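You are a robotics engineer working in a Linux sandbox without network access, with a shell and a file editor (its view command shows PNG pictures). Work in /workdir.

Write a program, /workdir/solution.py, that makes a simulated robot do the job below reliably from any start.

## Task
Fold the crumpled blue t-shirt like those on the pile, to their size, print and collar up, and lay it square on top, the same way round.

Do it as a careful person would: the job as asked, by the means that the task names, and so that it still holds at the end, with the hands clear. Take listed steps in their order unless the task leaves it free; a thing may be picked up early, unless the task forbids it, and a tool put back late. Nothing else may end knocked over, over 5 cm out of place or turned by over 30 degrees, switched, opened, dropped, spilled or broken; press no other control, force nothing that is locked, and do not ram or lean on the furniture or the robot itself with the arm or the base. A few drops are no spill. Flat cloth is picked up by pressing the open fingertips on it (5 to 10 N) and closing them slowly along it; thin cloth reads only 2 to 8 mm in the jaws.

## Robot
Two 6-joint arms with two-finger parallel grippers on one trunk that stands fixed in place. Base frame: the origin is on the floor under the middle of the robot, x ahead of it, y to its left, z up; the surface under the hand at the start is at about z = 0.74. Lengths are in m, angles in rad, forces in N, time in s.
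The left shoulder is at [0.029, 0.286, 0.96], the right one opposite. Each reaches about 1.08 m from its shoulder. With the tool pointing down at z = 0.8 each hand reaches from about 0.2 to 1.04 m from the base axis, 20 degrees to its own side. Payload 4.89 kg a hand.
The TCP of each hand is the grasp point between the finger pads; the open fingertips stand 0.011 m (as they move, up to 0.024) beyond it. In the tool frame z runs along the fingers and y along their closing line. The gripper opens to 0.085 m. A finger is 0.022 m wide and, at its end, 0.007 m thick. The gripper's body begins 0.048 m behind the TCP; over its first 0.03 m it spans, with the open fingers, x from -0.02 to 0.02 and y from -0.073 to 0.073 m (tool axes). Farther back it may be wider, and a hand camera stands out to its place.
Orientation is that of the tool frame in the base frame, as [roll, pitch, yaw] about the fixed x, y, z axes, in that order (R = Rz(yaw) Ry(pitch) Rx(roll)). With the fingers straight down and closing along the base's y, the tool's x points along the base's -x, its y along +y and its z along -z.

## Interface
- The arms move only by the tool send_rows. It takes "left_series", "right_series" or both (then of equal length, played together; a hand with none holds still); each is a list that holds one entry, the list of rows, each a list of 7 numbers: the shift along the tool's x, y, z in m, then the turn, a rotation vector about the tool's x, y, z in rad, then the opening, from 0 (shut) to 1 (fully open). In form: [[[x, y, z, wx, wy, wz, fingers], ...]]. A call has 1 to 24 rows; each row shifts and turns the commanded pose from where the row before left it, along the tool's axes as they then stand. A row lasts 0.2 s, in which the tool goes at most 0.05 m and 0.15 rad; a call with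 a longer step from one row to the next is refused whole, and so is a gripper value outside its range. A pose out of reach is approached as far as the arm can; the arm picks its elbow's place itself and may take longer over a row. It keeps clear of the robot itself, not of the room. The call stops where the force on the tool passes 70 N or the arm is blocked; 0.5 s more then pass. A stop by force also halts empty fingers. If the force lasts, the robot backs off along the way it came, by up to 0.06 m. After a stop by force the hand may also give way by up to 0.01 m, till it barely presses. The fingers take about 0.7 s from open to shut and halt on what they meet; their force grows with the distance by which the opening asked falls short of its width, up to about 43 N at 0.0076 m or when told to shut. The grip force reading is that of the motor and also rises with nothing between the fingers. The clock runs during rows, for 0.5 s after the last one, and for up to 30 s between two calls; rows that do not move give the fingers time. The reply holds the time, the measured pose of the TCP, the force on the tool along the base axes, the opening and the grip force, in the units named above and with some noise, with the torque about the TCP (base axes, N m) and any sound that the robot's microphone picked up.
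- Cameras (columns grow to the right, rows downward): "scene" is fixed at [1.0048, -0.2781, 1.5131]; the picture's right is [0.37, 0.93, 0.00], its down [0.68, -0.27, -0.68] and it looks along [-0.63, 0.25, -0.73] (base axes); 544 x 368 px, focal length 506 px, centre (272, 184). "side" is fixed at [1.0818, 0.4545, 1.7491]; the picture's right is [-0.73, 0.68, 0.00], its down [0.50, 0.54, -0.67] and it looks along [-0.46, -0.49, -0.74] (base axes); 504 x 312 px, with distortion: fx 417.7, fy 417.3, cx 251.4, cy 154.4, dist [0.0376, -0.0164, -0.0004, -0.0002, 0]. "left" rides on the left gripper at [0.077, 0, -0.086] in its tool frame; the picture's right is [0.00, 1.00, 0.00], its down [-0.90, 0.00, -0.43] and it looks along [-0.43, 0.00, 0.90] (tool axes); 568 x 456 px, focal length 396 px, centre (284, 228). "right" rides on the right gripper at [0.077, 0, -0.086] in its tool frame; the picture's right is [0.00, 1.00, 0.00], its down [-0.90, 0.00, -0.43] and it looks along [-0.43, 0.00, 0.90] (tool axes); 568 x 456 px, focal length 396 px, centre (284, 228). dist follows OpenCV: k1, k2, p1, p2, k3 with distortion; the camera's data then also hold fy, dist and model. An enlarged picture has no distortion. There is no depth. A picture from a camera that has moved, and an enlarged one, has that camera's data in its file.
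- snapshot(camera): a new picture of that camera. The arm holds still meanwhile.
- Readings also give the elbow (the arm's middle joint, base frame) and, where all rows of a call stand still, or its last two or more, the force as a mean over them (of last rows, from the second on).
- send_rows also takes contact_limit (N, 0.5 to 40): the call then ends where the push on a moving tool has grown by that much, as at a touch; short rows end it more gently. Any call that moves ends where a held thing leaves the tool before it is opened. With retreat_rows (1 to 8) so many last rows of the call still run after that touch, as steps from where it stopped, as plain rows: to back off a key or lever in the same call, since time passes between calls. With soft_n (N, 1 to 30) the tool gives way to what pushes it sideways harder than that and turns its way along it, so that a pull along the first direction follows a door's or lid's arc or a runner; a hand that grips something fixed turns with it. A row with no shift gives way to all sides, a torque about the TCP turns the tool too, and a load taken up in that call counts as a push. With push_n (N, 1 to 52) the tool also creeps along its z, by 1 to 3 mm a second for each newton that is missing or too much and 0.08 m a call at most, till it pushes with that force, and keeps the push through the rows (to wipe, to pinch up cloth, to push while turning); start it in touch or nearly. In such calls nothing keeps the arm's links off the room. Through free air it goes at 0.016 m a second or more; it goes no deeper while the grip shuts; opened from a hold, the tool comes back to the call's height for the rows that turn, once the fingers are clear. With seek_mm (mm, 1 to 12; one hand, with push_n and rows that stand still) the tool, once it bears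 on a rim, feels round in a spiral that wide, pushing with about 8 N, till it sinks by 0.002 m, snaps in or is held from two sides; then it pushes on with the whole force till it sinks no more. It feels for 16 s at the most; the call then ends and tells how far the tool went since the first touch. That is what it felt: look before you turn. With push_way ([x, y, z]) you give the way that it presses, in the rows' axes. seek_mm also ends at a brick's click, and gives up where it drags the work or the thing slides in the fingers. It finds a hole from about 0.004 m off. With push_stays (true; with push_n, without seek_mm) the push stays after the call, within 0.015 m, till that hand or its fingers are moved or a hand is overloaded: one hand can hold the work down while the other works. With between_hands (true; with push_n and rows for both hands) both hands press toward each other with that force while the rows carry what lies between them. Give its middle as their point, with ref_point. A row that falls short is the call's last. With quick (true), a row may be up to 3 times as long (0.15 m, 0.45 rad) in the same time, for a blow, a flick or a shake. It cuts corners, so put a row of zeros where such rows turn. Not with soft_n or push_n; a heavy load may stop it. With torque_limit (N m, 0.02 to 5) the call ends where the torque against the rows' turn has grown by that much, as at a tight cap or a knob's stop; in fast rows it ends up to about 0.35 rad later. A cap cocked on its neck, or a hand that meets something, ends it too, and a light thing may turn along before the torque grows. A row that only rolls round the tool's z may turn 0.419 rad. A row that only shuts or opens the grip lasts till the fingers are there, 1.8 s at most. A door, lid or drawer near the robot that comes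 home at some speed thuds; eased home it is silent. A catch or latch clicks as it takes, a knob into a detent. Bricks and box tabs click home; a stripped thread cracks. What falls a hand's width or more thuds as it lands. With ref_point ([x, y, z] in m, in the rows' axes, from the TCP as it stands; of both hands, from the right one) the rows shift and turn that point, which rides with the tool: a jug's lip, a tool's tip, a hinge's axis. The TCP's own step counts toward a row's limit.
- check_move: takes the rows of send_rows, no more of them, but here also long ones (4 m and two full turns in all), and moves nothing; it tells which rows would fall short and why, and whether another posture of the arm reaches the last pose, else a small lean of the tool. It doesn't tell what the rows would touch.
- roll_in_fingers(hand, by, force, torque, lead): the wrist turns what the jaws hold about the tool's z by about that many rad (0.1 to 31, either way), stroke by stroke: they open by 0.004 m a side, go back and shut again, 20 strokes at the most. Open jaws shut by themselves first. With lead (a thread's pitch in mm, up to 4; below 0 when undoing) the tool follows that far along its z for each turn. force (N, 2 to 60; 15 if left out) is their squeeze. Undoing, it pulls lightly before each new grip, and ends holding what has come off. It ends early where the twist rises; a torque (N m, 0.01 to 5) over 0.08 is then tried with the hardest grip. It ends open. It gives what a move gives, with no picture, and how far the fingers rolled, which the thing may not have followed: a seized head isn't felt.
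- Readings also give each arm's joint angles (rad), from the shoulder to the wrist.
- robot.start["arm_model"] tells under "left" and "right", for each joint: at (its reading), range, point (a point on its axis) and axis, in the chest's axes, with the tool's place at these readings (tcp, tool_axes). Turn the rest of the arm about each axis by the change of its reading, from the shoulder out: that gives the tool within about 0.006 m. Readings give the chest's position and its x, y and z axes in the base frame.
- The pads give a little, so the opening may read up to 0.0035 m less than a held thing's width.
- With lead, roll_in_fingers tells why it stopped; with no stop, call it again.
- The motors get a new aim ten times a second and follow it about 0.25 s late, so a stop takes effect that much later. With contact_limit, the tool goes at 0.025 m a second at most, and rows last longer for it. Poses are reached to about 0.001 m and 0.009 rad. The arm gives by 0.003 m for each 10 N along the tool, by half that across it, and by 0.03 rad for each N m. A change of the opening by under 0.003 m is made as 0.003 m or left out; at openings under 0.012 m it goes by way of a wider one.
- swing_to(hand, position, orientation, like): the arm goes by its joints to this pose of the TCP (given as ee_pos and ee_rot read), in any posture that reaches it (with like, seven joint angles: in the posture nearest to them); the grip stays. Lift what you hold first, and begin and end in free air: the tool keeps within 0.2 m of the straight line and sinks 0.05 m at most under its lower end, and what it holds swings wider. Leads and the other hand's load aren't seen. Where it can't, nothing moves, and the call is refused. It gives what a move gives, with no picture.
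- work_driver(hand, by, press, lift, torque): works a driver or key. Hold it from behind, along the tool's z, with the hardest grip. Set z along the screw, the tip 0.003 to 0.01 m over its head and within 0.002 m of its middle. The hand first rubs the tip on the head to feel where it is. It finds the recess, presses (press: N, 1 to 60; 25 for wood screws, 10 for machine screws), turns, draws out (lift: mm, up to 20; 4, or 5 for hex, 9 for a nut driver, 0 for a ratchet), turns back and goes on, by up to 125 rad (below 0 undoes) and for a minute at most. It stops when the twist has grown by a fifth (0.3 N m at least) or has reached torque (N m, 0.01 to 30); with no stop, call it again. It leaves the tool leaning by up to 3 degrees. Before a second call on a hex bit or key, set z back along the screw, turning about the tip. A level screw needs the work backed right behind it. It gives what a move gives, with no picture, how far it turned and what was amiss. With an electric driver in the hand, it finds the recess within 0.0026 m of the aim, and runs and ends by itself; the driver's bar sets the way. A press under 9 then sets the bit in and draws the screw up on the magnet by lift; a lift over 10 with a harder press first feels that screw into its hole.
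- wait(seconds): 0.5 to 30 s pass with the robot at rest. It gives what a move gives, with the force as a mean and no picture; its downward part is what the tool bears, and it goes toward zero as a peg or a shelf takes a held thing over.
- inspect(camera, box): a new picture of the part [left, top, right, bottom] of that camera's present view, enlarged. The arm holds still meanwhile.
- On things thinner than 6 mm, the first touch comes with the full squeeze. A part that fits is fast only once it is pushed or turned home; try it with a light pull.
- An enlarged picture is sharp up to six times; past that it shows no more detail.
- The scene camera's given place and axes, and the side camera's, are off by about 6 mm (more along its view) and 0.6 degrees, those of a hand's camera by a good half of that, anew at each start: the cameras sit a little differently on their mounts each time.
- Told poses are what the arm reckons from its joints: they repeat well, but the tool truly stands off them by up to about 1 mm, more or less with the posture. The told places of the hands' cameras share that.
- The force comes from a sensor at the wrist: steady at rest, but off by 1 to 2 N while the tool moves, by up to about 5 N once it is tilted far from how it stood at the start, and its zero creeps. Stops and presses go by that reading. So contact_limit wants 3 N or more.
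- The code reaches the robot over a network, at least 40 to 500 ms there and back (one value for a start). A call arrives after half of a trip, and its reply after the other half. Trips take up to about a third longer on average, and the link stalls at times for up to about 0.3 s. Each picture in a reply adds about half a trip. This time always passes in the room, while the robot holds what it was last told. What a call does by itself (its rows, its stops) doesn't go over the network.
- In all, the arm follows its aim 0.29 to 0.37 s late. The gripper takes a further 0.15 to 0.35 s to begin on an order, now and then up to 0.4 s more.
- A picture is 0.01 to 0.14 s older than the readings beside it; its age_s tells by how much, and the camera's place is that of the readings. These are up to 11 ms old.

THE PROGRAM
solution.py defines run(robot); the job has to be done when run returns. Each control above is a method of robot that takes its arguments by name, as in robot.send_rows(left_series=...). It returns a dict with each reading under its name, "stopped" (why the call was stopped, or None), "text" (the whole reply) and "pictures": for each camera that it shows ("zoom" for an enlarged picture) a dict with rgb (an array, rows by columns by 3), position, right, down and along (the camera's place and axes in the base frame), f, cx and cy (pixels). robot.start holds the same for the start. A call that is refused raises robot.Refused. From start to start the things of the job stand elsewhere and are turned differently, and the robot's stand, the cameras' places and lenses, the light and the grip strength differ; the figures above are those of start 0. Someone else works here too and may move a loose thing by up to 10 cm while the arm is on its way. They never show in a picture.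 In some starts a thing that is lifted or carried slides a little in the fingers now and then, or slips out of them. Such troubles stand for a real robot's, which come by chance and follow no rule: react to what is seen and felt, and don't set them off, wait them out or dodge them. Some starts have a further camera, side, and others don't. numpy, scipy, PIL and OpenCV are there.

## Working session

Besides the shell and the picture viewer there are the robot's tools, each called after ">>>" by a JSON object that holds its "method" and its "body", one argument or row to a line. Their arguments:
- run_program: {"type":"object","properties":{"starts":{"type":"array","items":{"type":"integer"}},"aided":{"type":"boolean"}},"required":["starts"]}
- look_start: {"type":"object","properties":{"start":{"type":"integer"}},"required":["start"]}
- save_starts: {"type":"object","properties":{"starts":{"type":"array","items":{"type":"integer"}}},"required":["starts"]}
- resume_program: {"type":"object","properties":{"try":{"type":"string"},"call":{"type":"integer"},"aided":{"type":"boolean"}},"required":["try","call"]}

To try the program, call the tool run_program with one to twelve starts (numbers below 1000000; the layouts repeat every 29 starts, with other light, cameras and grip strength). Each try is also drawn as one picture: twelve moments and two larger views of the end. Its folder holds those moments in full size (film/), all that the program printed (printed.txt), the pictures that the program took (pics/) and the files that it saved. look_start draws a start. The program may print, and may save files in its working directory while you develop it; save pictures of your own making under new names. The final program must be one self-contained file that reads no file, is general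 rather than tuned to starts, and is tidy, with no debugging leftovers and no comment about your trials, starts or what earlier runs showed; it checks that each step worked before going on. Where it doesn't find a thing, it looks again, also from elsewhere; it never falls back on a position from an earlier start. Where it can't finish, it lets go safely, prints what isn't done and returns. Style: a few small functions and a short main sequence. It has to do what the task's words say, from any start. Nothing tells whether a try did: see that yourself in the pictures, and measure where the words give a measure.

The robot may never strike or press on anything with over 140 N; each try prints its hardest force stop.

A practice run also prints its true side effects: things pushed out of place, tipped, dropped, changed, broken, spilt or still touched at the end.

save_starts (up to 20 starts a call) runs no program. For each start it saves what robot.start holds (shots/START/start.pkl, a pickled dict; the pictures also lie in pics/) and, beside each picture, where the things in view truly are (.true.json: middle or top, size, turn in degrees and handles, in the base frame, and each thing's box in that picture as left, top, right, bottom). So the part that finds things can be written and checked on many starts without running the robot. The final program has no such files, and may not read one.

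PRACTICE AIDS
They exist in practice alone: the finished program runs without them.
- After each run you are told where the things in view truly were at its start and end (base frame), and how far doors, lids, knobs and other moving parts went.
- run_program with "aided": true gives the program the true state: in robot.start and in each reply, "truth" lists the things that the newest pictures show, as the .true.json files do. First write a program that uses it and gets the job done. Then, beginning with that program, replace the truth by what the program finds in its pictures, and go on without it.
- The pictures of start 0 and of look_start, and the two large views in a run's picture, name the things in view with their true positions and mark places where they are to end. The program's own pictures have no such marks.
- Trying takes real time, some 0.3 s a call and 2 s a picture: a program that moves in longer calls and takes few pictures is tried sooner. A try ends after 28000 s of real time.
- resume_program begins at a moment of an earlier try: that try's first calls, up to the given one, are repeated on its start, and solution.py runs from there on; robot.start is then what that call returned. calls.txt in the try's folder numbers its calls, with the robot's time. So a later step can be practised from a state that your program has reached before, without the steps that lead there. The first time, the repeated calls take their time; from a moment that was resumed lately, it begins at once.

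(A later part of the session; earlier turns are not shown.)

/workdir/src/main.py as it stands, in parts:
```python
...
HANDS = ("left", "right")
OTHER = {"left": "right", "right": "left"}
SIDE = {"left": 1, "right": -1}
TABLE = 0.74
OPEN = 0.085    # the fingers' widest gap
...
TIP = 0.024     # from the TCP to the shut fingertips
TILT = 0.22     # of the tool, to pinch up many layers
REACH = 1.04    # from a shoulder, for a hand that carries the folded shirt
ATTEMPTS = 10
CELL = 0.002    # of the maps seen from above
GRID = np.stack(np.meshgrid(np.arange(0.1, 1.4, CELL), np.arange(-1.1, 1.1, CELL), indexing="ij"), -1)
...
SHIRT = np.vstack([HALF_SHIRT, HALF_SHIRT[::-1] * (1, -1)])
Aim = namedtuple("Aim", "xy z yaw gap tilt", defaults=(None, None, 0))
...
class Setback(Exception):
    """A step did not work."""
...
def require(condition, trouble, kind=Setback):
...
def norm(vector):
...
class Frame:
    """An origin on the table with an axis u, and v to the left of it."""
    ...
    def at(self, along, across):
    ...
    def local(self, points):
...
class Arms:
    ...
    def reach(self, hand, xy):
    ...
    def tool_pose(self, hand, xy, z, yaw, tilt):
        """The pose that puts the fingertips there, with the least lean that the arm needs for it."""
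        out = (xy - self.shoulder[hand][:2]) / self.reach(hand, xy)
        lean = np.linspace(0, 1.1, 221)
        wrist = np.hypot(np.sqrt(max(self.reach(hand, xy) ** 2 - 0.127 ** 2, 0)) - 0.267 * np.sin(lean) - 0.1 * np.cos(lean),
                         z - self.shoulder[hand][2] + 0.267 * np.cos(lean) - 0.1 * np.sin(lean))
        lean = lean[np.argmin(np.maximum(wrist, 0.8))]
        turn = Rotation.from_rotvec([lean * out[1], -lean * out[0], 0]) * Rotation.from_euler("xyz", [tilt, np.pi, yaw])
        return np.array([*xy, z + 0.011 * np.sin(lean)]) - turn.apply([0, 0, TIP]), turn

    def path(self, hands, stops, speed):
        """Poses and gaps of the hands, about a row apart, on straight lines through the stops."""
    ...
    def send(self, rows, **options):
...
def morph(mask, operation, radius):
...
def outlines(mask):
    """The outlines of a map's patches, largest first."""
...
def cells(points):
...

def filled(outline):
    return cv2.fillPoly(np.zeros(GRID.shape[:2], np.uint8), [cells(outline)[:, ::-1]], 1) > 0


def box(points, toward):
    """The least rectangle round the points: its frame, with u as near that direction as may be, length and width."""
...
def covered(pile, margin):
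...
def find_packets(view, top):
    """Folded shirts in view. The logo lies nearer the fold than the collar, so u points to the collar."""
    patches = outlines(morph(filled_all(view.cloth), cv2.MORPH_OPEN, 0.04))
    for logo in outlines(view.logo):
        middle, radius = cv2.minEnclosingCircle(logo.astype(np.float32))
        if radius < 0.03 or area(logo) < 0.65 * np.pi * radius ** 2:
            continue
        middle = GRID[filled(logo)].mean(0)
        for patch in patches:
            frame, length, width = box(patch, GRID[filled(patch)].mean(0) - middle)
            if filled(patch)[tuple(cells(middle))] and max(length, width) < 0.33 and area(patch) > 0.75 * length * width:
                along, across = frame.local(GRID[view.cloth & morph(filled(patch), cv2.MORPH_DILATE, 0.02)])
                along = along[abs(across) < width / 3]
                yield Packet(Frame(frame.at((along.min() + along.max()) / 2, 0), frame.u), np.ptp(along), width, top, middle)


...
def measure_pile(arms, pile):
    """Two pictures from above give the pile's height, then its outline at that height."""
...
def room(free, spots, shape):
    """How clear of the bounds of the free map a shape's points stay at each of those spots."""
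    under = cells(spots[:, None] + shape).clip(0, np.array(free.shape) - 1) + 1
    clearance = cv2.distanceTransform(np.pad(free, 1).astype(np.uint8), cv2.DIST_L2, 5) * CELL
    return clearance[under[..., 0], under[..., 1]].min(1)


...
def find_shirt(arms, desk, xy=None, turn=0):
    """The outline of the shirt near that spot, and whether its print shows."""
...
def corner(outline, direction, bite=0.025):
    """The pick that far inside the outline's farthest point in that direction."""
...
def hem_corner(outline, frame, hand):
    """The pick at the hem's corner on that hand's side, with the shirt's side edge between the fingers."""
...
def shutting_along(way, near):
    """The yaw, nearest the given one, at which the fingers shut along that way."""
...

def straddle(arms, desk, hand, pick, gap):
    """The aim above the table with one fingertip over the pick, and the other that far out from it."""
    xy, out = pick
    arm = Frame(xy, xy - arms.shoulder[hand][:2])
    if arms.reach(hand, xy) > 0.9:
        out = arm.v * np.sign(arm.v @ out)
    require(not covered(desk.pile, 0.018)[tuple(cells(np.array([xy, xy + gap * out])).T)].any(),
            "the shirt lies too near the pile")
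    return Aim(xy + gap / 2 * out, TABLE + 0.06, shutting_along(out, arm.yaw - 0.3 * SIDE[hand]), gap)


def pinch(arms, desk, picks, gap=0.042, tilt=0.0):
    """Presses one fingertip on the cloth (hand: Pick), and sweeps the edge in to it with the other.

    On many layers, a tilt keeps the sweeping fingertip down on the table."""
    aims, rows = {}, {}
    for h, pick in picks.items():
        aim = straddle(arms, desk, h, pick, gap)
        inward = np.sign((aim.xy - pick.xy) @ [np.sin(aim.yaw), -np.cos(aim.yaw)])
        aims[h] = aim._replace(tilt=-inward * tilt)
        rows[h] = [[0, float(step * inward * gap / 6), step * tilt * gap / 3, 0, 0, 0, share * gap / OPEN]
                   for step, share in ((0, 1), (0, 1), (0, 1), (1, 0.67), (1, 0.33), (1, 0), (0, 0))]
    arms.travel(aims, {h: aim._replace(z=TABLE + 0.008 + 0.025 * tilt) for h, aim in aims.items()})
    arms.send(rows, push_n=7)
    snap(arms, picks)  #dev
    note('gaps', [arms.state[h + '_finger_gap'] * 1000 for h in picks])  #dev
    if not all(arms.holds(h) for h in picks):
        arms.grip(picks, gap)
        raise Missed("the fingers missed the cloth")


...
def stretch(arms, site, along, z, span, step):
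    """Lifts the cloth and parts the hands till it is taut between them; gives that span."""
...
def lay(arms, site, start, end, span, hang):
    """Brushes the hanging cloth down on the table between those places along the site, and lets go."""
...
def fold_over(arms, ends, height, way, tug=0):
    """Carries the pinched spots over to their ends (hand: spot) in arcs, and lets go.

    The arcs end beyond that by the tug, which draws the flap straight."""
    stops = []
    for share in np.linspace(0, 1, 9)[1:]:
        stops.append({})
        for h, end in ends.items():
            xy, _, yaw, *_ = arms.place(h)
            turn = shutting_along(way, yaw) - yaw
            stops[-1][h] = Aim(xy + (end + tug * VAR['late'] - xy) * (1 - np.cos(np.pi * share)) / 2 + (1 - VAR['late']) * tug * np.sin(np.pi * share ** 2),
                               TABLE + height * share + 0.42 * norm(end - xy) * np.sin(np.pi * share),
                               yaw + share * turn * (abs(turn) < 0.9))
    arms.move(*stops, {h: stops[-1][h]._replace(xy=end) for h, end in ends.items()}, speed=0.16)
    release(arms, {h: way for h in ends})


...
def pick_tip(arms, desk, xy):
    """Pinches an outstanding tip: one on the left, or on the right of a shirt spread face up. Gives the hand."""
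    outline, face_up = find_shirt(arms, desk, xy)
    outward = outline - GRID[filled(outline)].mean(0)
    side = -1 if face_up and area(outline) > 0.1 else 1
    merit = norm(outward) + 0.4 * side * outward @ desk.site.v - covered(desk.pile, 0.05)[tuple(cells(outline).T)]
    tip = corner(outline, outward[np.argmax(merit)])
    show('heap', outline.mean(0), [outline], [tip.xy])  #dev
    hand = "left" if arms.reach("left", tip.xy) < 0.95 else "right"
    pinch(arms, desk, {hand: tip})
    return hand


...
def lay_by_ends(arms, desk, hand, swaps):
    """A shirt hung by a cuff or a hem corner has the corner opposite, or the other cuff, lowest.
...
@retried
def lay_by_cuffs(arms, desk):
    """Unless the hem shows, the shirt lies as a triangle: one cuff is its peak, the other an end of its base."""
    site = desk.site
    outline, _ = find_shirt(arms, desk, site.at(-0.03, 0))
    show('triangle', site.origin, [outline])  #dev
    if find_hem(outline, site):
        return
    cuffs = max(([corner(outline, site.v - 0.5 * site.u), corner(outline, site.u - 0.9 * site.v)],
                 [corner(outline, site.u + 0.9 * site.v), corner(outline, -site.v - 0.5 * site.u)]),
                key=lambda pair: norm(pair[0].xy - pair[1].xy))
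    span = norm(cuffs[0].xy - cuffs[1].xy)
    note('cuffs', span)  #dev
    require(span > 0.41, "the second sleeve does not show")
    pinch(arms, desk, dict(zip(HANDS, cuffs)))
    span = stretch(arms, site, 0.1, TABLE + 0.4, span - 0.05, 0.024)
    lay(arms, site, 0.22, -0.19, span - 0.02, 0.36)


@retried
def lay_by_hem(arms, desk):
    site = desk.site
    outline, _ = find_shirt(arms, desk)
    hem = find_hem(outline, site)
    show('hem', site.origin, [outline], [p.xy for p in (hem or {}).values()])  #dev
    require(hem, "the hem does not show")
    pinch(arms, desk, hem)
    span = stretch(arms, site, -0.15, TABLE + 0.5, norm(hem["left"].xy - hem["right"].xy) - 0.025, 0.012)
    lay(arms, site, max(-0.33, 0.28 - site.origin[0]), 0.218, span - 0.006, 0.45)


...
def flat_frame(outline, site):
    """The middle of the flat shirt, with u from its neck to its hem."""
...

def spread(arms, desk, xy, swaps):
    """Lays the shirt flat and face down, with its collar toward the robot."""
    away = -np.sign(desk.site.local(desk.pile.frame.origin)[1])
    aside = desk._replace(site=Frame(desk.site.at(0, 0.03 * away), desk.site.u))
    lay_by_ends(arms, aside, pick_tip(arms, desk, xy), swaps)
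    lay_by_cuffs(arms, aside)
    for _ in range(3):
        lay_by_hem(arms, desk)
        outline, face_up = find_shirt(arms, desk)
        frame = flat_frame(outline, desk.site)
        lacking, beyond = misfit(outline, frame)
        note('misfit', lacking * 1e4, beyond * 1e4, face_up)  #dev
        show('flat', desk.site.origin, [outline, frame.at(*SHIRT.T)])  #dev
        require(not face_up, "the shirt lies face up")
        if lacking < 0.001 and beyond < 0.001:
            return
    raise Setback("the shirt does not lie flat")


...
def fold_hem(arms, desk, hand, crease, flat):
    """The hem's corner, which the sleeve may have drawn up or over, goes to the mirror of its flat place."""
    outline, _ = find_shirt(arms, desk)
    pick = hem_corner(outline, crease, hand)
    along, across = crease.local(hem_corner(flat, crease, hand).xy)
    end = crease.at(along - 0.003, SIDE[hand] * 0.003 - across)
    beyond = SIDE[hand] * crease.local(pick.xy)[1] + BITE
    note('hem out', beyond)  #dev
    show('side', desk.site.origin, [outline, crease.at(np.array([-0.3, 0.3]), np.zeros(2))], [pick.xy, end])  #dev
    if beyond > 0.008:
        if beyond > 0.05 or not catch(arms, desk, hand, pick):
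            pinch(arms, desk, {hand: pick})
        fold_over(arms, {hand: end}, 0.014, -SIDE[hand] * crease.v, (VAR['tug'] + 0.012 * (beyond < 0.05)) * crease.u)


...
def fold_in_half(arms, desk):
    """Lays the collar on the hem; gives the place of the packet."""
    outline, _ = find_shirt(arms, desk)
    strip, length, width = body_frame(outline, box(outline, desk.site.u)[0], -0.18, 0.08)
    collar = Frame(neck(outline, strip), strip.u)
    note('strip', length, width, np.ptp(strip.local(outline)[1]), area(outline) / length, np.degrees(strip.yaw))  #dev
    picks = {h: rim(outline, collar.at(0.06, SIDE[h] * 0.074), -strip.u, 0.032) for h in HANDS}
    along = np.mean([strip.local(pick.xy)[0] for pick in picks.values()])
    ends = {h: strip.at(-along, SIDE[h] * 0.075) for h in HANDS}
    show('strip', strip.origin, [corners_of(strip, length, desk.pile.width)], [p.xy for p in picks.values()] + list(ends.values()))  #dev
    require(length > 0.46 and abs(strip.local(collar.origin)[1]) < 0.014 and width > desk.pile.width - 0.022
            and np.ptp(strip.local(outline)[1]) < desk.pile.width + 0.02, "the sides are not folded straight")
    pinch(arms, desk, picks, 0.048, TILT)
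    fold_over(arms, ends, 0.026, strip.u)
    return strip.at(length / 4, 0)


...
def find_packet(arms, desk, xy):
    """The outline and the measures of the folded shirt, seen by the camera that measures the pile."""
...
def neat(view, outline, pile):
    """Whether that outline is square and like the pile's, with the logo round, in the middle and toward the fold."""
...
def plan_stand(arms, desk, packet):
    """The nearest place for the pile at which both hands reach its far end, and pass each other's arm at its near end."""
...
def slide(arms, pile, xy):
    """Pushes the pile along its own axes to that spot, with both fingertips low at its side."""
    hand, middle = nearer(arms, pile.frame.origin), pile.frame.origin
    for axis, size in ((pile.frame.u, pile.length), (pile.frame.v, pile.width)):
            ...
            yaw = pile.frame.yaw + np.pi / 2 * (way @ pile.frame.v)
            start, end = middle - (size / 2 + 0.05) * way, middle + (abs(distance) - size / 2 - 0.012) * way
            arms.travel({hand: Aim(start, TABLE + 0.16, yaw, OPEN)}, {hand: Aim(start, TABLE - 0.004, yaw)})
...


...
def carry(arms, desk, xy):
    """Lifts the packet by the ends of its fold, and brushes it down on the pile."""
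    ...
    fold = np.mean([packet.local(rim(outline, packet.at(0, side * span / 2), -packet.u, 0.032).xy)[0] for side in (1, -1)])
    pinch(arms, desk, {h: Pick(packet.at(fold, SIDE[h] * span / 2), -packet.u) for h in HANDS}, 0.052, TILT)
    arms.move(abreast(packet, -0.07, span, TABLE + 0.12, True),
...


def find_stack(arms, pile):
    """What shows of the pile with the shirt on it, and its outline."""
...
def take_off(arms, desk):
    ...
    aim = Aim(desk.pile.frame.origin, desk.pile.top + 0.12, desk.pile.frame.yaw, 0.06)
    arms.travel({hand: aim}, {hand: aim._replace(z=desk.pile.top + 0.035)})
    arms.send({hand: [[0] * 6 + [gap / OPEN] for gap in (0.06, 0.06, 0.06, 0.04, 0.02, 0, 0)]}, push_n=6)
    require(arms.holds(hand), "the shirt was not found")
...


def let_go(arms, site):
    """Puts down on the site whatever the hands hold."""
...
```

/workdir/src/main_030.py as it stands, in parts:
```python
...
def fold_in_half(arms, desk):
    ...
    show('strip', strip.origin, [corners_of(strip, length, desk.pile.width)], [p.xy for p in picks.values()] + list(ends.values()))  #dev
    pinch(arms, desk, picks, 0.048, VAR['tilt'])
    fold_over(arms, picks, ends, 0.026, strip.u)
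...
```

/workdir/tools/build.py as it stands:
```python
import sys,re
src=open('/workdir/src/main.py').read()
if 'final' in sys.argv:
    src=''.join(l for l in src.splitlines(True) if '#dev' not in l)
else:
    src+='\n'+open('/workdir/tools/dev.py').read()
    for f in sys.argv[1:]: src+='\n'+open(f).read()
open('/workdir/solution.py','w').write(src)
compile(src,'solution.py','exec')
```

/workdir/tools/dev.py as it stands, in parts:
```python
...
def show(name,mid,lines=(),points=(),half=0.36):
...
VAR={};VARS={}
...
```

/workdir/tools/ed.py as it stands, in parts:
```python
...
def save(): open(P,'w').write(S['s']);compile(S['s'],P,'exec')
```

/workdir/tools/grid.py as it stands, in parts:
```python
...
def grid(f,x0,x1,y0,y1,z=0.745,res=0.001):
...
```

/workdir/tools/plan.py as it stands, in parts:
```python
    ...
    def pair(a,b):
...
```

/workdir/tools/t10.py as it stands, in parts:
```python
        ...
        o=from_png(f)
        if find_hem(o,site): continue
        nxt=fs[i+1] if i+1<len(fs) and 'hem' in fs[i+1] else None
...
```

View /workdir/view/a.png

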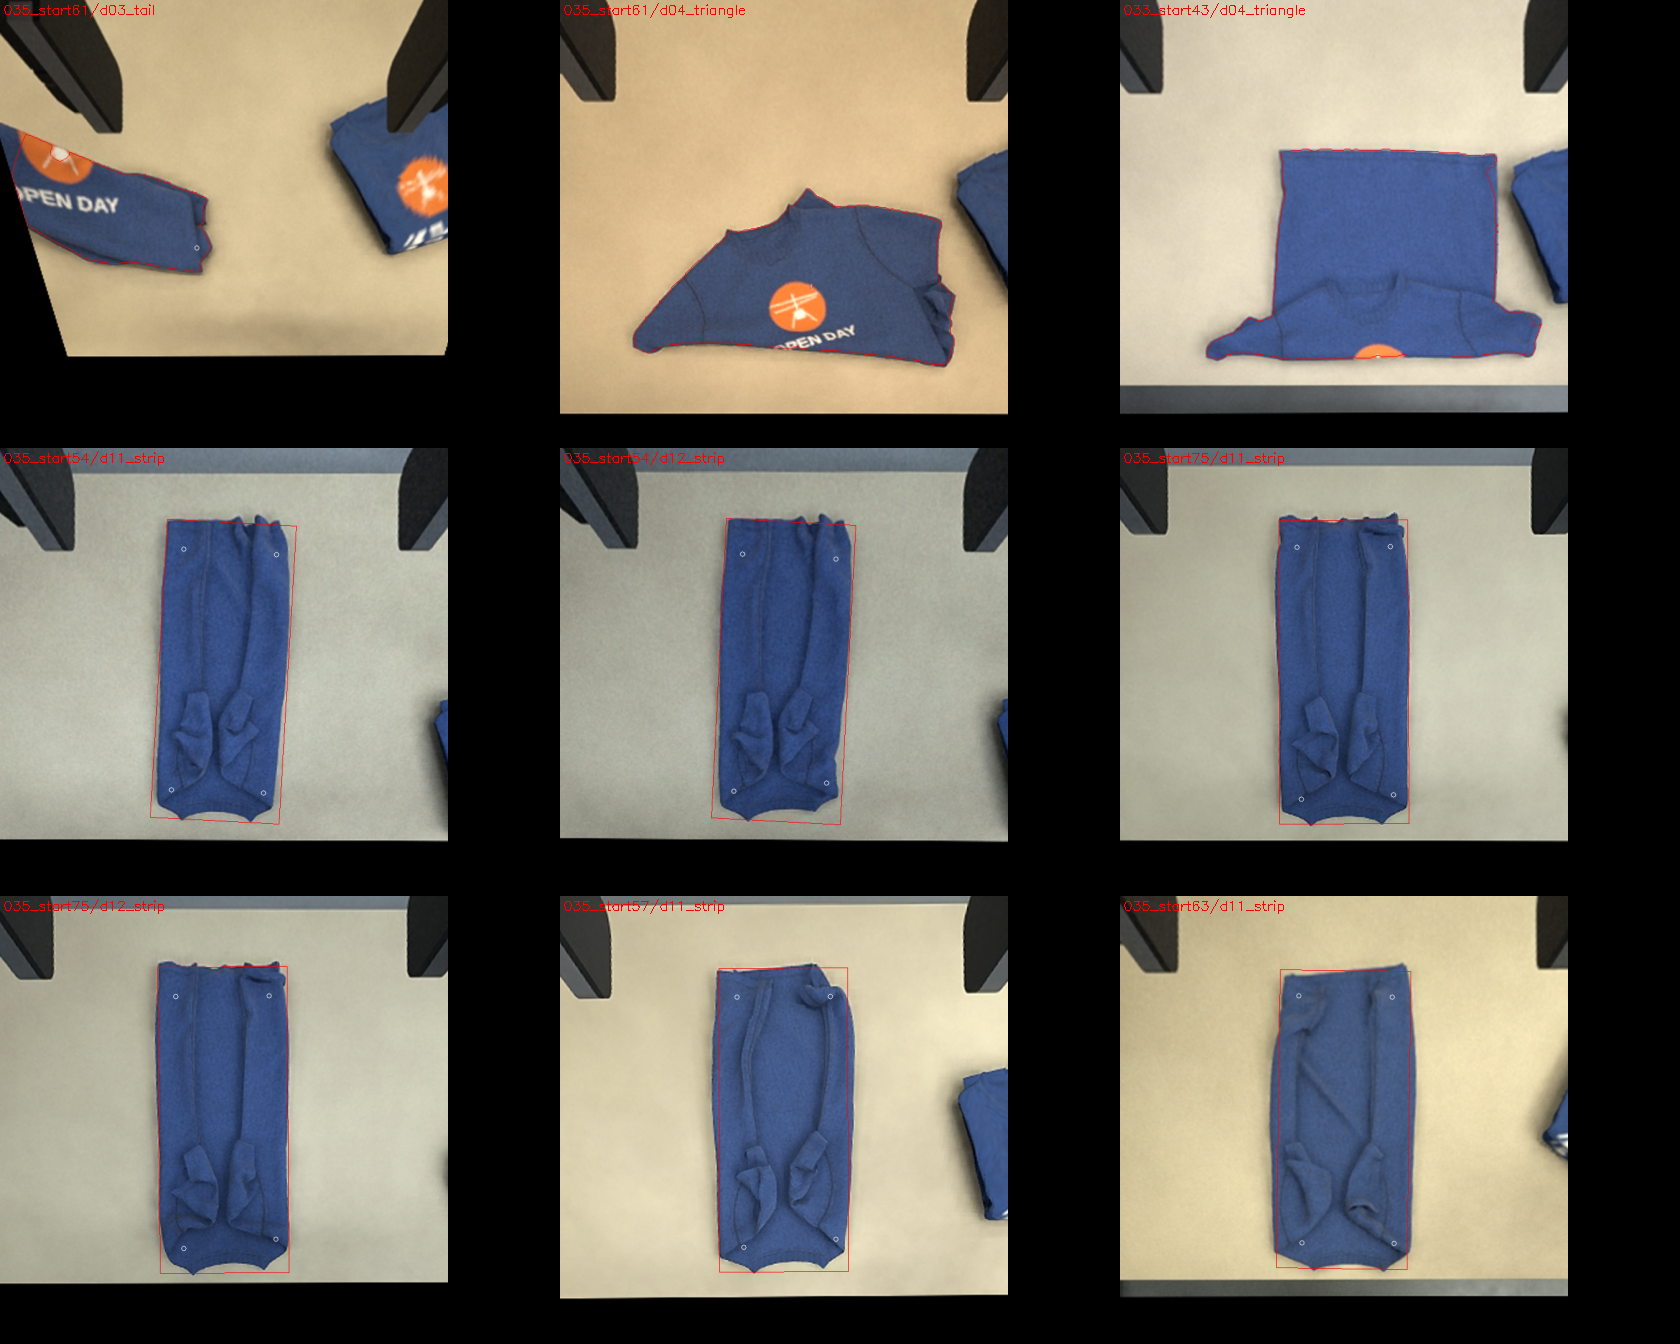

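```bash
cd /workdir && cp src/main.py src/main_035.py && cat > /tmp/e1.py <<'EOF'
import sys; sys.path.insert(0,'tools'); from ed import *
rep("TILT = 0.22     # of the tool, to pinch up many layers\n","")
rep("lean = np.linspace(0, 1.1, 221)","lean = np.linspace(0, 0.75, 151)")
fn('straddle','''
def straddle(arms, desk, hand, pick, gap):
    """The aim above the table with one fingertip over the pick, and the other that far out from it, clear of the pile."""
    xy, out = pick
    arm = Frame(xy, xy - arms.shoulder[hand][:2])
    if arms.reach(hand, xy) > 0.9:
        out = arm.v * np.sign(arm.v @ out)
    blocked = covered(desk.pile, 0.018)
    for turn in (0, 0.5, -0.5, 1, -1):
        way = Frame((0, 0), out).at(np.cos(turn), np.sin(turn))
        if not blocked[tuple(cells(np.array([xy, xy + gap * way])).T)].any():
            return Aim(xy + gap / 2 * way, TABLE + 0.06, shutting_along(way, arm.yaw - 0.3 * SIDE[hand]), gap)
    raise Setback("the shirt lies too near the pile")
''')
rep("for step, share in ((0, 1), (0, 1), (0, 1), (1, 0.67), (1, 0.33), (1, 0), (0, 0))]",
    "for step, share in [(0, 1)] * 6 + [(1, 0.67), (1, 0.33), (1, 0), (0, 0)]]")
rep("""Aim(xy + (end + tug * VAR['late'] - xy) * (1 - np.cos(np.pi * share)) / 2 + (1 - VAR['late']) * tug * np.sin(np.pi * share ** 2),""",
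    """Aim(xy + (end + tug - xy) * (1 - np.cos(np.pi * share)) / 2,""")
rep("(VAR['tug'] + 0.012 * (beyond < 0.05)) * crease.u)","(0.012 if beyond > 0.05 else 0.024) * crease.u)")
rep("pinch(arms, desk, picks, 0.048, TILT)","pinch(arms, desk, picks, 0.048, VAR['tilt'])")
rep("for h in HANDS}, 0.052, TILT)","for h in HANDS}, 0.052, 0.22)")
rep("ends = {h: strip.at(-along, SIDE[h] * 0.075) for h in HANDS}","ends = {h: strip.at(0.008 - along, SIDE[h] * 0.075) for h in HANDS}")
fn('find_hem','''
def far_hem(outline, site):
    """Picks at the corners of the hem, if that lies straight along the far side."""
    ends = [outline[np.argmax(outline @ (site.u + 0.8 * SIDE[h] * site.v))] for h in HANDS]
    hem = Frame(np.mean(ends, 0), np.array([[0, 1], [-1, 0]]) @ (ends[0] - ends[1]))
    along, across = hem.local(outline)
    width = norm(ends[0] - ends[1])
    body = filled(outline)[tuple(cells(hem.at(*np.mgrid[-0.15:-0.025:0.01, -0.12:0.12:0.01])).T)]
    note('hem?', width, along.max(), body.mean(), np.degrees(hem.yaw - site.yaw), np.ptp(across[along > -0.12]))  #dev
    if 0.27 < width < 0.37 and along.max() < 0.025 and body.mean() > 0.95 and np.ptp(across[along > -0.12]) < 0.39:
        return {h: hem_corner(outline, hem, h) for h in HANDS}


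def slanting_hem(outline, site):
    """Picks at the corners of the hem, if that runs straight from the peak of a triangle to an end of its base."""
    peak = corner(outline, site.u, 0).xy
    for hand in HANDS:
        outward = SIDE[hand] * site.v - 0.5 * site.u
        end = corner(outline, outward, 0).xy
        along, across = Frame(end, peak - end).local(outline)
        if 0.31 < norm(peak - end) < 0.355:
            bulges = [(SIDE[hand] * across[abs(along - a) < 0.004]).max() for a in np.arange(0.06, 0.3, 0.01)]
            note('slant', norm(peak - end), min(bulges), max(bulges))  #dev
            if np.abs(bulges).max() < 0.018:
                return {hand: corner(outline, outward), OTHER[hand]: corner(outline, site.u)}
''')
fn('lay_by_cuffs','''
def lay_by_cuffs(arms, desk, outline):
    """The shirt lies as a triangle: one cuff is its peak, the other an end of its base."""
    site = desk.site
    cuffs = max(([corner(outline, site.v - 0.5 * site.u), corner(outline, site.u - 0.9 * site.v)],
                 [corner(outline, site.u + 0.9 * site.v), corner(outline, -site.v - 0.5 * site.u)]),
                key=lambda pair: norm(pair[0].xy - pair[1].xy) + max(pick.xy @ site.u for pick in pair))
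    span = norm(cuffs[0].xy - cuffs[1].xy)
    note('cuffs', span)  #dev
    show('triangle', site.origin, [outline], [p.xy for p in cuffs])  #dev
    require(span > 0.41, "neither the hem nor both sleeves show")
    pinch(arms, desk, dict(zip(HANDS, cuffs)))
    span = stretch(arms, site, 0.1, TABLE + 0.4, span - 0.05, 0.024)
    lay(arms, site, 0.22, -0.19, span - 0.02, 0.36)
''')
fn('lay_by_hem','''
def lay_by_hem(arms, desk, hem):
    site = desk.site
    show('hem', site.origin, [], [p.xy for p in hem.values()])  #dev
    pinch(arms, desk, hem)
    span = stretch(arms, site, -0.15, TABLE + 0.5, norm(hem["left"].xy - hem["right"].xy) - 0.025, 0.012)
    lay(arms, site, max(-0.33, 0.28 - site.origin[0]), 0.218, span - 0.006, 0.45)
''')
fn('misfit','''
def lies_flat(outline, site):
    """Whether the outline is a flat shirt's: it lacks none of the body, and has nothing beyond."""
    if np.ptp(site.local(outline)[0]) < 0.43:
        return False
    frame = flat_frame(outline, site)
    cloth, shirt = filled(outline), filled(frame.at(*SHIRT.T))
    body = morph(shirt, cv2.MORPH_ERODE, 0.012) & (abs(frame.local(GRID)[1]) < 0.155)
    lacking, beyond = body & ~cloth, cloth & ~morph(shirt, cv2.MORPH_DILATE, 0.03)
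    note('misfit', lacking.sum() * CELL ** 2 * 1e4, beyond.sum() * CELL ** 2 * 1e4)  #dev
    show('flat', site.origin, [outline, frame.at(*SHIRT.T)])  #dev
    return max(lacking.sum(), beyond.sum()) * CELL ** 2 < 0.001
''')
fn('spread','''
def spread(arms, desk, xy, swaps):
    """Lays the shirt flat and face down, with its collar toward the robot."""
    site = desk.site
    aside = desk._replace(site=Frame(site.at(0, -0.03 * np.sign(site.local(desk.pile.frame.origin)[1])), site.u))
    lay_by_ends(arms, aside, pick_tip(arms, desk, xy), swaps)
    for _ in range(6):
        outline, face_up = find_shirt(arms, desk)
        hem = far_hem(outline, site) or slanting_hem(outline, site)
        if hem and lies_flat(outline, site):
            return require(not face_up, "the shirt lies face up")
        with suppress(Missed):
            if hem:
                lay_by_hem(arms, desk, hem)
            else:
                lay_by_cuffs(arms, aside, outline)
    raise Setback("the shirt does not lie flat")
''')
rep("middle + (abs(distance) - size / 2 - 0.012) * way","middle + (abs(distance) - size / 2) * way")
fn('stack','''
def slide_back(arms, pile, home):
    """Pushes the pile home, till it is seen to be there."""
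    for _ in range(3):
        pile = slide(arms, pile, home)
        pile = pile._replace(frame=box(find_stack(arms, pile)[1], pile.frame.u)[0])
        note('back', pile.frame.local(home))  #dev
        if norm(pile.frame.origin - home) < 0.025:
            return
    print("the pile is not quite back in its place")


def stack(arms, desk, xy):
    """Lays the packet on the pile. A pile beyond one hand's reach is slid nearer for that, and back."""
    home = pile = measure_pile(arms, desk.pile)
    stand = plan_stand(arms, desk._replace(pile=home), find_packet(arms, desk._replace(pile=home), xy)[1])
    note('stand', home.frame.local(stand))  #dev
    try:
        if norm(stand - home.frame.origin) > 0.015:
            pile = slide(arms, home, stand)
            pile = measure_pile(arms, pile)
            note('slid', pile.frame.local(stand))  #dev
        carry(arms, desk._replace(pile=pile), xy)
        require(neat(*find_stack(arms, pile), pile), "the shirt does not lie square on the pile")
    finally:
        let_go(arms, desk.site)
        if pile is not home:
            slide_back(arms, pile, home.frame.origin)
''')
rep("""aim._replace(z=desk.pile.top + 0.035)})
    arms.send({hand: [[0] * 6 + [gap / OPEN] for gap in (0.06, 0.06, 0.06, 0.04, 0.02, 0, 0)]}, push_n=6)""",
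"""aim._replace(z=desk.pile.top + 0.02)})
    arms.send({hand: [[0] * 6 + [gap / OPEN] for gap in [0.06] * 8 + [0.04, 0.02, 0, 0]]}, push_n=6)""")
save()
EOF
python /tmp/e1.py && cat > tools/t10.py.new <<'EOF'
import sys,glob,re;sys.path.insert(0,'tools')
exec(open('src/main.py').read());exec(open('tools/dev.py').read())
note=lambda *a:None; show=lambda *a,**k:None
def from_png(f):
    im=cv2.imread(f)[::-1,::-1]; red=((im[...,2]>250)&(im[...,1]<5)&(im[...,0]<5)).astype(np.uint8)
    c=max(cv2.findContours(red,cv2.RETR_EXTERNAL,cv2.CHAIN_APPROX_NONE)[0],key=cv2.contourArea)[:,0,::-1]
    return outlines(filled((c-360)*0.001+(0.7,0)))[0]
site=Frame((0.7,0),np.array([1.,0]))
if __name__=='__main__':
  for d in sorted(glob.glob('runs/03[1-5]*')):
    out=[]
    for f in sorted(glob.glob(d+'/d*')):
        if not any(k in f for k in ('triangle','hem','flat')): continue
        o=from_png(f)
        k='far' if far_hem(o,site) else 'slant' if slanting_hem(o,site) else 'cuffs'
        try: fl=k!='cuffs' and lies_flat(o,site)
        except Setback as e: fl=str(e)
        out.append(f"{f.split('_')[-1][:-4]}:{k}{'+' if fl is True or fl is np.True_ else fl or ''}")
    print(d[5:],*out)
EOF
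mv tools/t10.py.new tools/t10.py; python tools/t10.py
```

```text
031_start29 triangle:cuffs hem:far flat:cuffs
031_start34 triangle:far hem:far flat:cuffs
031_start35 triangle:far hem:far triangle:cuffs hem:far flat:cuffs
031_start40 triangle:cuffs hem:far flat:cuffs
031_start48 triangle:far hem:far flat:cuffs triangle:cuffs hem:cuffs
031_start56 triangle:cuffs hem:far flat:cuffs
032_start30 triangle:cuffs hem:far flat:cuffs
032_start31 triangle:cuffs hem:far flat:cuffs
032_start32 triangle:far hem:far flat:cuffs
032_start33 triangle:far hem:far flat:cuffs
032_start36 triangle:cuffs hem:far flat:cuffs<string>:58: RuntimeWarning: invalid value encountered in divide
<string>:213: RuntimeWarning: invalid value encountered in cast
Traceback (most recent call last):
  File "/workdir/tools/t10.py", line 15, in <module>
    k='far' if far_hem(o,site) else 'slant' if slanting_hem(o,site) else 'cuffs'
               ~~~~~~~^^^^^^^^
  File "<string>", line 578, in far_hem
IndexError: index -2147483648 is out of bounds for axis 0 with size 650
```

```bash
cd /workdir && cat > /tmp/e2.py <<'EOF'
import sys; sys.path.insert(0,'tools'); from ed import *
rep('''def filled(outline):''','''def lookup(grid, points):
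    index = cells(points).clip(0, np.array(grid.shape) - 1)
    return grid[index[..., 0], index[..., 1]]


def filled(outline):''')
rep("filled(patch)[tuple(cells(middle))]","lookup(filled(patch), middle)")
rep("""    under = cells(spots[:, None] + shape).clip(0, np.array(free.shape) - 1) + 1
    clearance = cv2.distanceTransform(np.pad(free, 1).astype(np.uint8), cv2.DIST_L2, 5) * CELL
    return clearance[under[..., 0], under[..., 1]].min(1)""",
"""    clearance = cv2.distanceTransform(np.pad(free, 1).astype(np.uint8), cv2.DIST_L2, 5)[1:-1, 1:-1] * CELL
    return lookup(clearance, spots[:, None] + shape).min(1)""")
rep("if not blocked[tuple(cells(np.array([xy, xy + gap * way])).T)].any():","if not lookup(blocked, np.array([xy, xy + gap * way])).any():")
rep("covered(desk.pile, 0.05)[tuple(cells(outline).T)]","lookup(covered(desk.pile, 0.05), outline)")
fn('far_hem','''
def far_hem(outline, site):
    """Picks at the corners of the hem, if that lies straight along the far side."""
    ends = [outline[np.argmax(outline @ (site.u + 0.8 * SIDE[h] * site.v))] for h in HANDS]
    if 0.27 < norm(ends[0] - ends[1]) < 0.37:
        hem = Frame(np.mean(ends, 0), np.array([[0, 1], [-1, 0]]) @ (ends[0] - ends[1]))
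        along, across = hem.local(outline)
        body = lookup(filled(outline), hem.at(*np.mgrid[-0.15:-0.025:0.01, -0.12:0.12:0.01]))
        note('hem?', along.max(), body.mean(), np.degrees(hem.yaw - site.yaw), np.ptp(across[along > -0.12]))  #dev
        if along.max() < 0.025 and body.mean() > 0.95 and np.ptp(across[along > -0.12]) < 0.39:
            return {h: hem_corner(outline, hem, h) for h in HANDS}
''')
rep("""        along, across = Frame(end, peak - end).local(outline)
        if 0.31 < norm(peak - end) < 0.355:
""","""        if 0.31 < norm(peak - end) < 0.355:
            along, across = Frame(end, peak - end).local(outline)
""")
rep("""        hem = far_hem(outline, site) or slanting_hem(outline, site)
        if hem and lies_flat(outline, site):
            return require(not face_up, "the shirt lies face up")
""","""        hem = far_hem(outline, site)
        if hem and lies_flat(outline, site):
            return require(not face_up, "the shirt lies face up")
        hem = hem or slanting_hem(outline, site)
""")
save()
EOF
python /tmp/e2.py; sed -i "s/('triangle','hem','flat')/('triangle','hem')/; s/k!='cuffs' and/k=='far' and/" tools/t10.py; python tools/t10.py
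```

```text
031_start29 triangle:cuffs hem:far
031_start34 triangle:far hem:far
031_start35 triangle:far hem:far triangle:cuffs hem:far
031_start40 triangle:cuffs hem:far
031_start48 triangle:far hem:far triangle:cuffs hem:cuffs
031_start56 triangle:cuffs hem:far
032_start30 triangle:cuffs hem:far
032_start31 triangle:cuffs hem:far
032_start32 triangle:far hem:far
032_start33 triangle:far hem:far
032_start36 triangle:cuffs hem:far
032_start37 triangle:cuffs hem:far
033_start38 triangle:far hem:far
033_start39 triangle:far hem:far
033_start41 triangle:far hem:far
033_start42 triangle:far hem:far
033_start43 triangle:far hem:far triangle:far hem:far
033_start44 triangle:far hem:far triangle:slant hem:cuffs
033_start45 triangle:cuffs hem:far
033_start46 triangle:cuffs hem:far triangle:cuffs hem:cuffs
033_start47 triangle:cuffs hem:far
033_start49 triangle:cuffs hem:far
033_start50 triangle:cuffs hem:far
033_start52 triangle:far hem:far
034_start46
035_start53 triangle:cuffs hem:far
035_start54 triangle:cuffs hem:far triangle:slant hem:cuffs
035_start55 triangle:cuffs hem:far
035_start57 triangle:cuffs hem:far triangle:slant hem:cuffs
035_start58 triangle:cuffs hem:far triangle:far hem:far
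035_start59 triangle:cuffs hem:far triangle:slant hem:cuffs
035_start60 triangle:cuffs hem:far
035_start61 triangle:cuffs triangle:cuffs hem:cuffs
035_start62 triangle:cuffs hem:far
035_start63 triangle:cuffs hem:far triangle:slant hem:cuffs
035_start64 triangle:far hem:far
035_start75 triangle:cuffs hem:far triangle:slant hem:cuffs
```

```bash
cd /workdir && cat > src/v.py <<'EOF'
VAR.update(snap=0); VARS=[dict(tilt=0.08),dict(tilt=0.14)]
ATTEMPTS=3
EOF
python tools/build.py src/v.py
```

```text
(no output)
```

>>> {"method": "run_program", "body": {
  "starts": [65,66,67,68,69,70,71,72,73,74,76,77]
}}

```text
start 65: the program ran to its end; ended at 856 s after 375 calls; force stops 1, the hardest at 70 N; side effects: none; picture: runs/036_start65/film.png
truly, at the start (base frame, m): blue t-shirt middle [0.572, 0.017, 0.766], its own corners (two of the hem, then the upper outer ends) [[0.52, -0.011, 0.746], [0.542, 0.038, 0.742], [0.585, -0.015, 0.741], [0.557, 0.163, 0.747]], the middle of its top edge [0.609, 0.06, 0.742], 21% lying open; folded blue t-shirt middle [0.695, -0.347, 0.771], turned -61.0 degrees; folded blue t-shirt middle [0.698, -0.355, 0.75], turned -63.0 degrees
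truly, at the end (base frame, m): blue t-shirt middle [0.685, -0.352, 0.794], its own corners (two of the hem, then the upper outer ends) [[0.766, -0.272, 0.787], [0.799, -0.353, 0.799], [0.737, -0.404, 0.791], [0.642, -0.304, 0.796]], the middle of its top edge [0.79, -0.299, 0.783], 29% lying open
the shirt does not lie square on the pile
stopped in row 9 (left hand): the force on the tool passed its limit at 70 N (the readings are from after the stop); the commanded pose is now the measured one

start 66: the program ran to its end; ended at 448 s after 204 calls; force stops 1, the hardest at 82 N; side effects: none; picture: runs/036_start66/film.png
truly, at the start (base frame, m): blue t-shirt middle [0.711, 0.141, 0.766], its own corners (two of the hem, then the upper outer ends) [[0.659, 0.11, 0.746], [0.679, 0.16, 0.742], [0.725, 0.109, 0.741], [0.69, 0.285, 0.747]], the middle of its top edge [0.745, 0.184, 0.742], 20% lying open; folded blue t-shirt middle [0.733, -0.336, 0.771], turned -114.0 degrees; folded blue t-shirt middle [0.728, -0.338, 0.75], turned -117.0 degrees
truly, at the end (base frame, m): blue t-shirt middle [0.625, 0.106, 0.755], its own corners (two of the hem, then the upper outer ends) [[0.597, 0.341, 0.75], [0.771, 0.245, 0.742], [0.638, 0.132, 0.763], [0.7, 0.05, 0.753]], the middle of its top edge [0.584, -0.103, 0.746], 42% lying open
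stopped in row 3 (right hand): the force on the tool passed its limit at 82 N (the readings are from after the stop); the commanded pose is now the measured one
the fingers missed the cloth
the fingers missed the cloth
neither the hem nor both sleeves show
neither the hem nor both sleeves show
not done: the shirt does not lie neatly folded on the pile

start 67: the program ran to its end; ended at 317 s after 143 calls; force stops 0; side effects: none; picture: runs/036_start67/film.png
truly, at the start (base frame, m): blue t-shirt middle [0.648, -0.204, 0.766], its own corners (two of the hem, then the upper outer ends) [[0.599, -0.238, 0.746], [0.615, -0.186, 0.742], [0.665, -0.235, 0.741], [0.617, -0.061, 0.747]], the middle of its top edge [0.68, -0.158, 0.742], 21% lying open; folded blue t-shirt middle [0.725, -0.483, 0.771], turned -62.0 degrees; folded blue t-shirt middle [0.728, -0.49, 0.75], turned -65.0 degrees
truly, at the end (base frame, m): blue t-shirt middle [0.683, 0.281, 0.77], its own corners (two of the hem, then the upper outer ends) [[0.704, 0.375, 0.777], [0.726, 0.183, 0.744], [0.723, 0.239, 0.743], [0.705, 0.364, 0.741]], the middle of its top edge [0.607, 0.272, 0.759], 19% lying open
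the cloth slipped out of the left hand
stopped in row 10 (left hand): the arm was blocked; the commanded pose is now the measured one
the right hand fell short
not done: the shirt does not lie neatly folded on the pile

start 68: the program ran to its end; ended at 290 s after 115 calls; force stops 0; side effects: none; picture: runs/036_start68/film.png
truly, at the start (base frame, m): blue t-shirt middle [0.573, 0.104, 0.766], its own corners (two of the hem, then the upper outer ends) [[0.514, 0.098, 0.746], [0.553, 0.135, 0.742], [0.573, 0.069, 0.741], [0.614, 0.244, 0.747]], the middle of its top edge [0.623, 0.129, 0.742], 21% lying open; folded blue t-shirt middle [0.675, -0.277, 0.771], turned -60.0 degrees; folded blue t-shirt middle [0.677, -0.285, 0.75], turned -63.0 degrees
truly, at the end (base frame, m): blue t-shirt middle [0.661, -0.286, 0.793], its own corners (two of the hem, then the upper outer ends) [[0.74, -0.174, 0.783], [0.803, -0.272, 0.79], [0.69, -0.306, 0.786], [0.592, -0.225, 0.792]], the middle of its top edge [0.757, -0.224, 0.79], 30% lying open

start 69: the program ran to its end; ended at 774 s after 313 calls; force stops 0; side effects: none; picture: runs/036_start69/film.png
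truly, at the start (base frame, m): blue t-shirt middle [0.621, -0.065, 0.766], its own corners (two of the hem, then the upper outer ends) [[0.562, -0.066, 0.746], [0.604, -0.032, 0.742], [0.618, -0.1, 0.741], [0.674, 0.071, 0.747]], the middle of its top edge [0.673, -0.045, 0.742], 20% lying open; folded blue t-shirt middle [0.665, -0.344, 0.771], turned -101.0 degrees; folded blue t-shirt middle [0.662, -0.358, 0.75], turned -103.0 degrees
truly, at the end (base frame, m): blue t-shirt middle [0.652, -0.346, 0.794], its own corners (two of the hem, then the upper outer ends) [[0.76, -0.334, 0.792], [0.754, -0.417, 0.792], [0.683, -0.393, 0.789], [0.626, -0.336, 0.786]], the middle of its top edge [0.767, -0.357, 0.8], 29% lying open
the shirt does not lie square on the pile
the shirt lies face up

start 70: the program ran to its end; ended at 251 s after 115 calls; force stops 0; side effects: none; picture: runs/036_start70/film.png
truly, at the start (base frame, m): blue t-shirt middle [0.528, 0.049, 0.766], its own corners (two of the hem, then the upper outer ends) [[0.47, 0.035, 0.746], [0.504, 0.077, 0.742], [0.533, 0.015, 0.741], [0.55, 0.194, 0.747]], the middle of its top edge [0.574, 0.081, 0.742], 20% lying open; folded blue t-shirt middle [0.544, -0.306, 0.771], turned -78.0 degrees; folded blue t-shirt middle [0.546, -0.307, 0.75], turned -81.0 degrees
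truly, at the end (base frame, m): blue t-shirt middle [0.535, -0.308, 0.795], its own corners (two of the hem, then the upper outer ends) [[0.639, -0.254, 0.789], [0.666, -0.333, 0.79], [0.533, -0.336, 0.786], [0.49, -0.241, 0.797]], the middle of its top edge [0.656, -0.286, 0.79], 27% lying open

start 71: the program ran to its end; ended at 701 s after 305 calls; force stops 0; side effects: none; picture: runs/036_start71/film.png
truly, at the start (base frame, m): blue t-shirt middle [0.546, 0.04, 0.766], its own corners (two of the hem, then the upper outer ends) [[0.5, 0.001, 0.746], [0.511, 0.054, 0.742], [0.565, 0.011, 0.741], [0.501, 0.179, 0.747]], the middle of its top edge [0.573, 0.088, 0.742], 20% lying open; folded blue t-shirt middle [0.548, -0.422, 0.771], turned -107.0 degrees
truly, at the end (base frame, m): blue t-shirt middle [0.535, -0.42, 0.796], its own corners (two of the hem, then the upper outer ends) [[0.663, -0.444, 0.788], [0.615, -0.521, 0.805], [0.52, -0.465, 0.792], [0.521, -0.319, 0.791]], the middle of its top edge [0.641, -0.45, 0.796], 28% lying open; folded blue t-shirt middle [0.548, -0.422, 0.771], turned -107.0 degrees; folded blue t-shirt middle [0.544, -0.43, 0.75], turned -110.0 degrees
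the shirt does not lie square on the pile
the fingers missed the cloth
the shirt lies face up
the shirt does not lie square on the pile
not done: the shirt does not lie neatly folded on the pile

start 72: the program ran to its end; ended at 369 s after 169 calls; force stops 0; side effects: none; picture: runs/036_start72/film.png
truly, at the start (base frame, m): blue t-shirt middle [0.649, 0.317, 0.766], its own corners (two of the hem, then the upper outer ends) [[0.589, 0.319, 0.746], [0.633, 0.35, 0.742], [0.644, 0.282, 0.741], [0.709, 0.45, 0.747]], the middle of its top edge [0.702, 0.335, 0.742], 20% lying open; folded blue t-shirt middle [0.67, -0.111, 0.771], turned -71.0 degrees; folded blue t-shirt middle [0.672, -0.114, 0.75], turned -73.0 degrees
truly, at the end (base frame, m): blue t-shirt middle [0.684, 0.279, 0.771], its own corners (two of the hem, then the upper outer ends) [[0.654, 0.209, 0.754], [0.671, 0.278, 0.822], [0.762, 0.37, 0.741], [0.687, 0.174, 0.757]], the middle of its top edge [0.804, 0.267, 0.748], 20% lying open
the sides are not folded straight
the right hand fell short
the right hand fell short
not done: the shirt does not lie neatly folded on the pile

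start 73: the program ran to its end; ended at 503 s after 236 calls; force stops 0; side effects: none; picture: runs/036_start73/film.png
truly, at the start (base frame, m): blue t-shirt middle [0.556, 0.119, 0.766], its own corners (two of the hem, then the upper outer ends) [[0.5, 0.098, 0.746], [0.529, 0.144, 0.742], [0.564, 0.085, 0.741], [0.562, 0.265, 0.747]], the middle of its top edge [0.598, 0.155, 0.742], 21% lying open; folded blue t-shirt middle [0.557, -0.24, 0.771], turned -117.0 degrees; folded blue t-shirt middle [0.551, -0.242, 0.75], turned -120.0 degrees
truly, at the end (base frame, m): blue t-shirt middle [0.542, -0.231, 0.795], its own corners (two of the hem, then the upper outer ends) [[0.653, -0.256, 0.792], [0.584, -0.312, 0.788], [0.515, -0.259, 0.795], [0.565, -0.158, 0.79]], the middle of its top edge [0.656, -0.294, 0.783], 30% lying open
the shirt is not folded neatly

start 74: the program ran to its end; ended at 822 s after 356 calls; force stops 1, the hardest at 70 N; side effects: none; picture: runs/036_start74/film.png
truly, at the start (base frame, m): blue t-shirt middle [0.464, -0.023, 0.766], its own corners (two of the hem, then the upper outer ends) [[0.415, -0.056, 0.746], [0.431, -0.005, 0.742], [0.48, -0.054, 0.741], [0.434, 0.12, 0.747]], the middle of its top edge [0.496, 0.023, 0.742], 20% lying open; folded blue t-shirt middle [0.53, -0.34, 0.771], turned -92.0 degrees; folded blue t-shirt middle [0.527, -0.351, 0.75], turned -95.0 degrees
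truly, at the end (base frame, m): blue t-shirt middle [0.433, 0.163, 0.755], its own corners (two of the hem, then the upper outer ends) [[0.347, -0.064, 0.742], [0.432, 0.022, 0.741], [0.496, 0.297, 0.741], [0.571, 0.176, 0.745]], the middle of its top edge [0.376, 0.37, 0.75], 36% lying open; folded blue t-shirt middle [0.53, -0.34, 0.771], turned -92.0 degrees; folded blue t-shirt middle [0.527, -0.351, 0.75], turned -95.0 degrees
stopped in row 9 (right hand): the force on the tool passed its limit at 70 N (the readings are from after the stop); the commanded pose is now the measured one
the shirt does not lie flat
the fingers missed the cloth
the shirt does not lie flat
not done: the shirt does not lie neatly folded on the pile

start 76: the program ran to its end; ended at 595 s after 228 calls; force stops 0; side effects: none; picture: runs/036_start76/film.png
truly, at the start (base frame, m): blue t-shirt middle [0.661, -0.042, 0.766], its own corners (two of the hem, then the upper outer ends) [[0.604, -0.057, 0.746], [0.637, -0.014, 0.742], [0.666, -0.076, 0.741], [0.681, 0.103, 0.747]], the middle of its top edge [0.707, -0.009, 0.742], 20% lying open; folded blue t-shirt middle [0.61, -0.28, 0.771], turned -96.0 degrees; folded blue t-shirt middle [0.607, -0.293, 0.75], turned -99.0 degrees
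truly, at the end (base frame, m): blue t-shirt middle [0.602, -0.282, 0.794], its own corners (two of the hem, then the upper outer ends) [[0.737, -0.253, 0.798], [0.713, -0.356, 0.793], [0.596, -0.382, 0.794], [0.588, -0.251, 0.786]], the middle of its top edge [0.714, -0.288, 0.79], 30% lying open
the cloth slipped out of the left hand

start 77: the program ran to its end; ended at 175 s after 86 calls; force stops 0; side effects: none; picture: runs/036_start77/film.png
truly, at the start (base frame, m): blue t-shirt middle [0.569, -0.249, 0.766], its own corners (two of the hem, then the upper outer ends) [[0.521, -0.284, 0.746], [0.536, -0.232, 0.742], [0.587, -0.279, 0.741], [0.533, -0.107, 0.747]], the middle of its top edge [0.599, -0.202, 0.742], 20% lying open; folded blue t-shirt middle [0.587, -0.627, 0.771], turned -101.0 degrees; folded blue t-shirt middle [0.583, -0.64, 0.75], turned -104.0 degrees
truly, at the end (base frame, m): blue t-shirt middle [0.614, 0.018, 0.776], its own corners (two of the hem, then the upper outer ends) [[0.621, 0.039, 0.741], [0.654, -0.051, 0.742], [0.612, -0.038, 0.795], [0.595, 0.073, 0.744]], the middle of its top edge [0.6, 0.026, 0.824], 16% lying open; folded blue t-shirt middle [0.587, -0.627, 0.771], turned -101.0 degrees; folded blue t-shirt middle [0.583, -0.64, 0.75], turned -104.0 degrees
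the cloth slipped out of the right hand
stopped in row 9 (left hand): the arm was blocked (forearm on something outside); the commanded pose is now the measured one
stopped in row 9 (left hand): the arm was blocked (forearm on something outside); the commanded pose is now the measured one
not done: the shirt does not lie neatly folded on the pile
```

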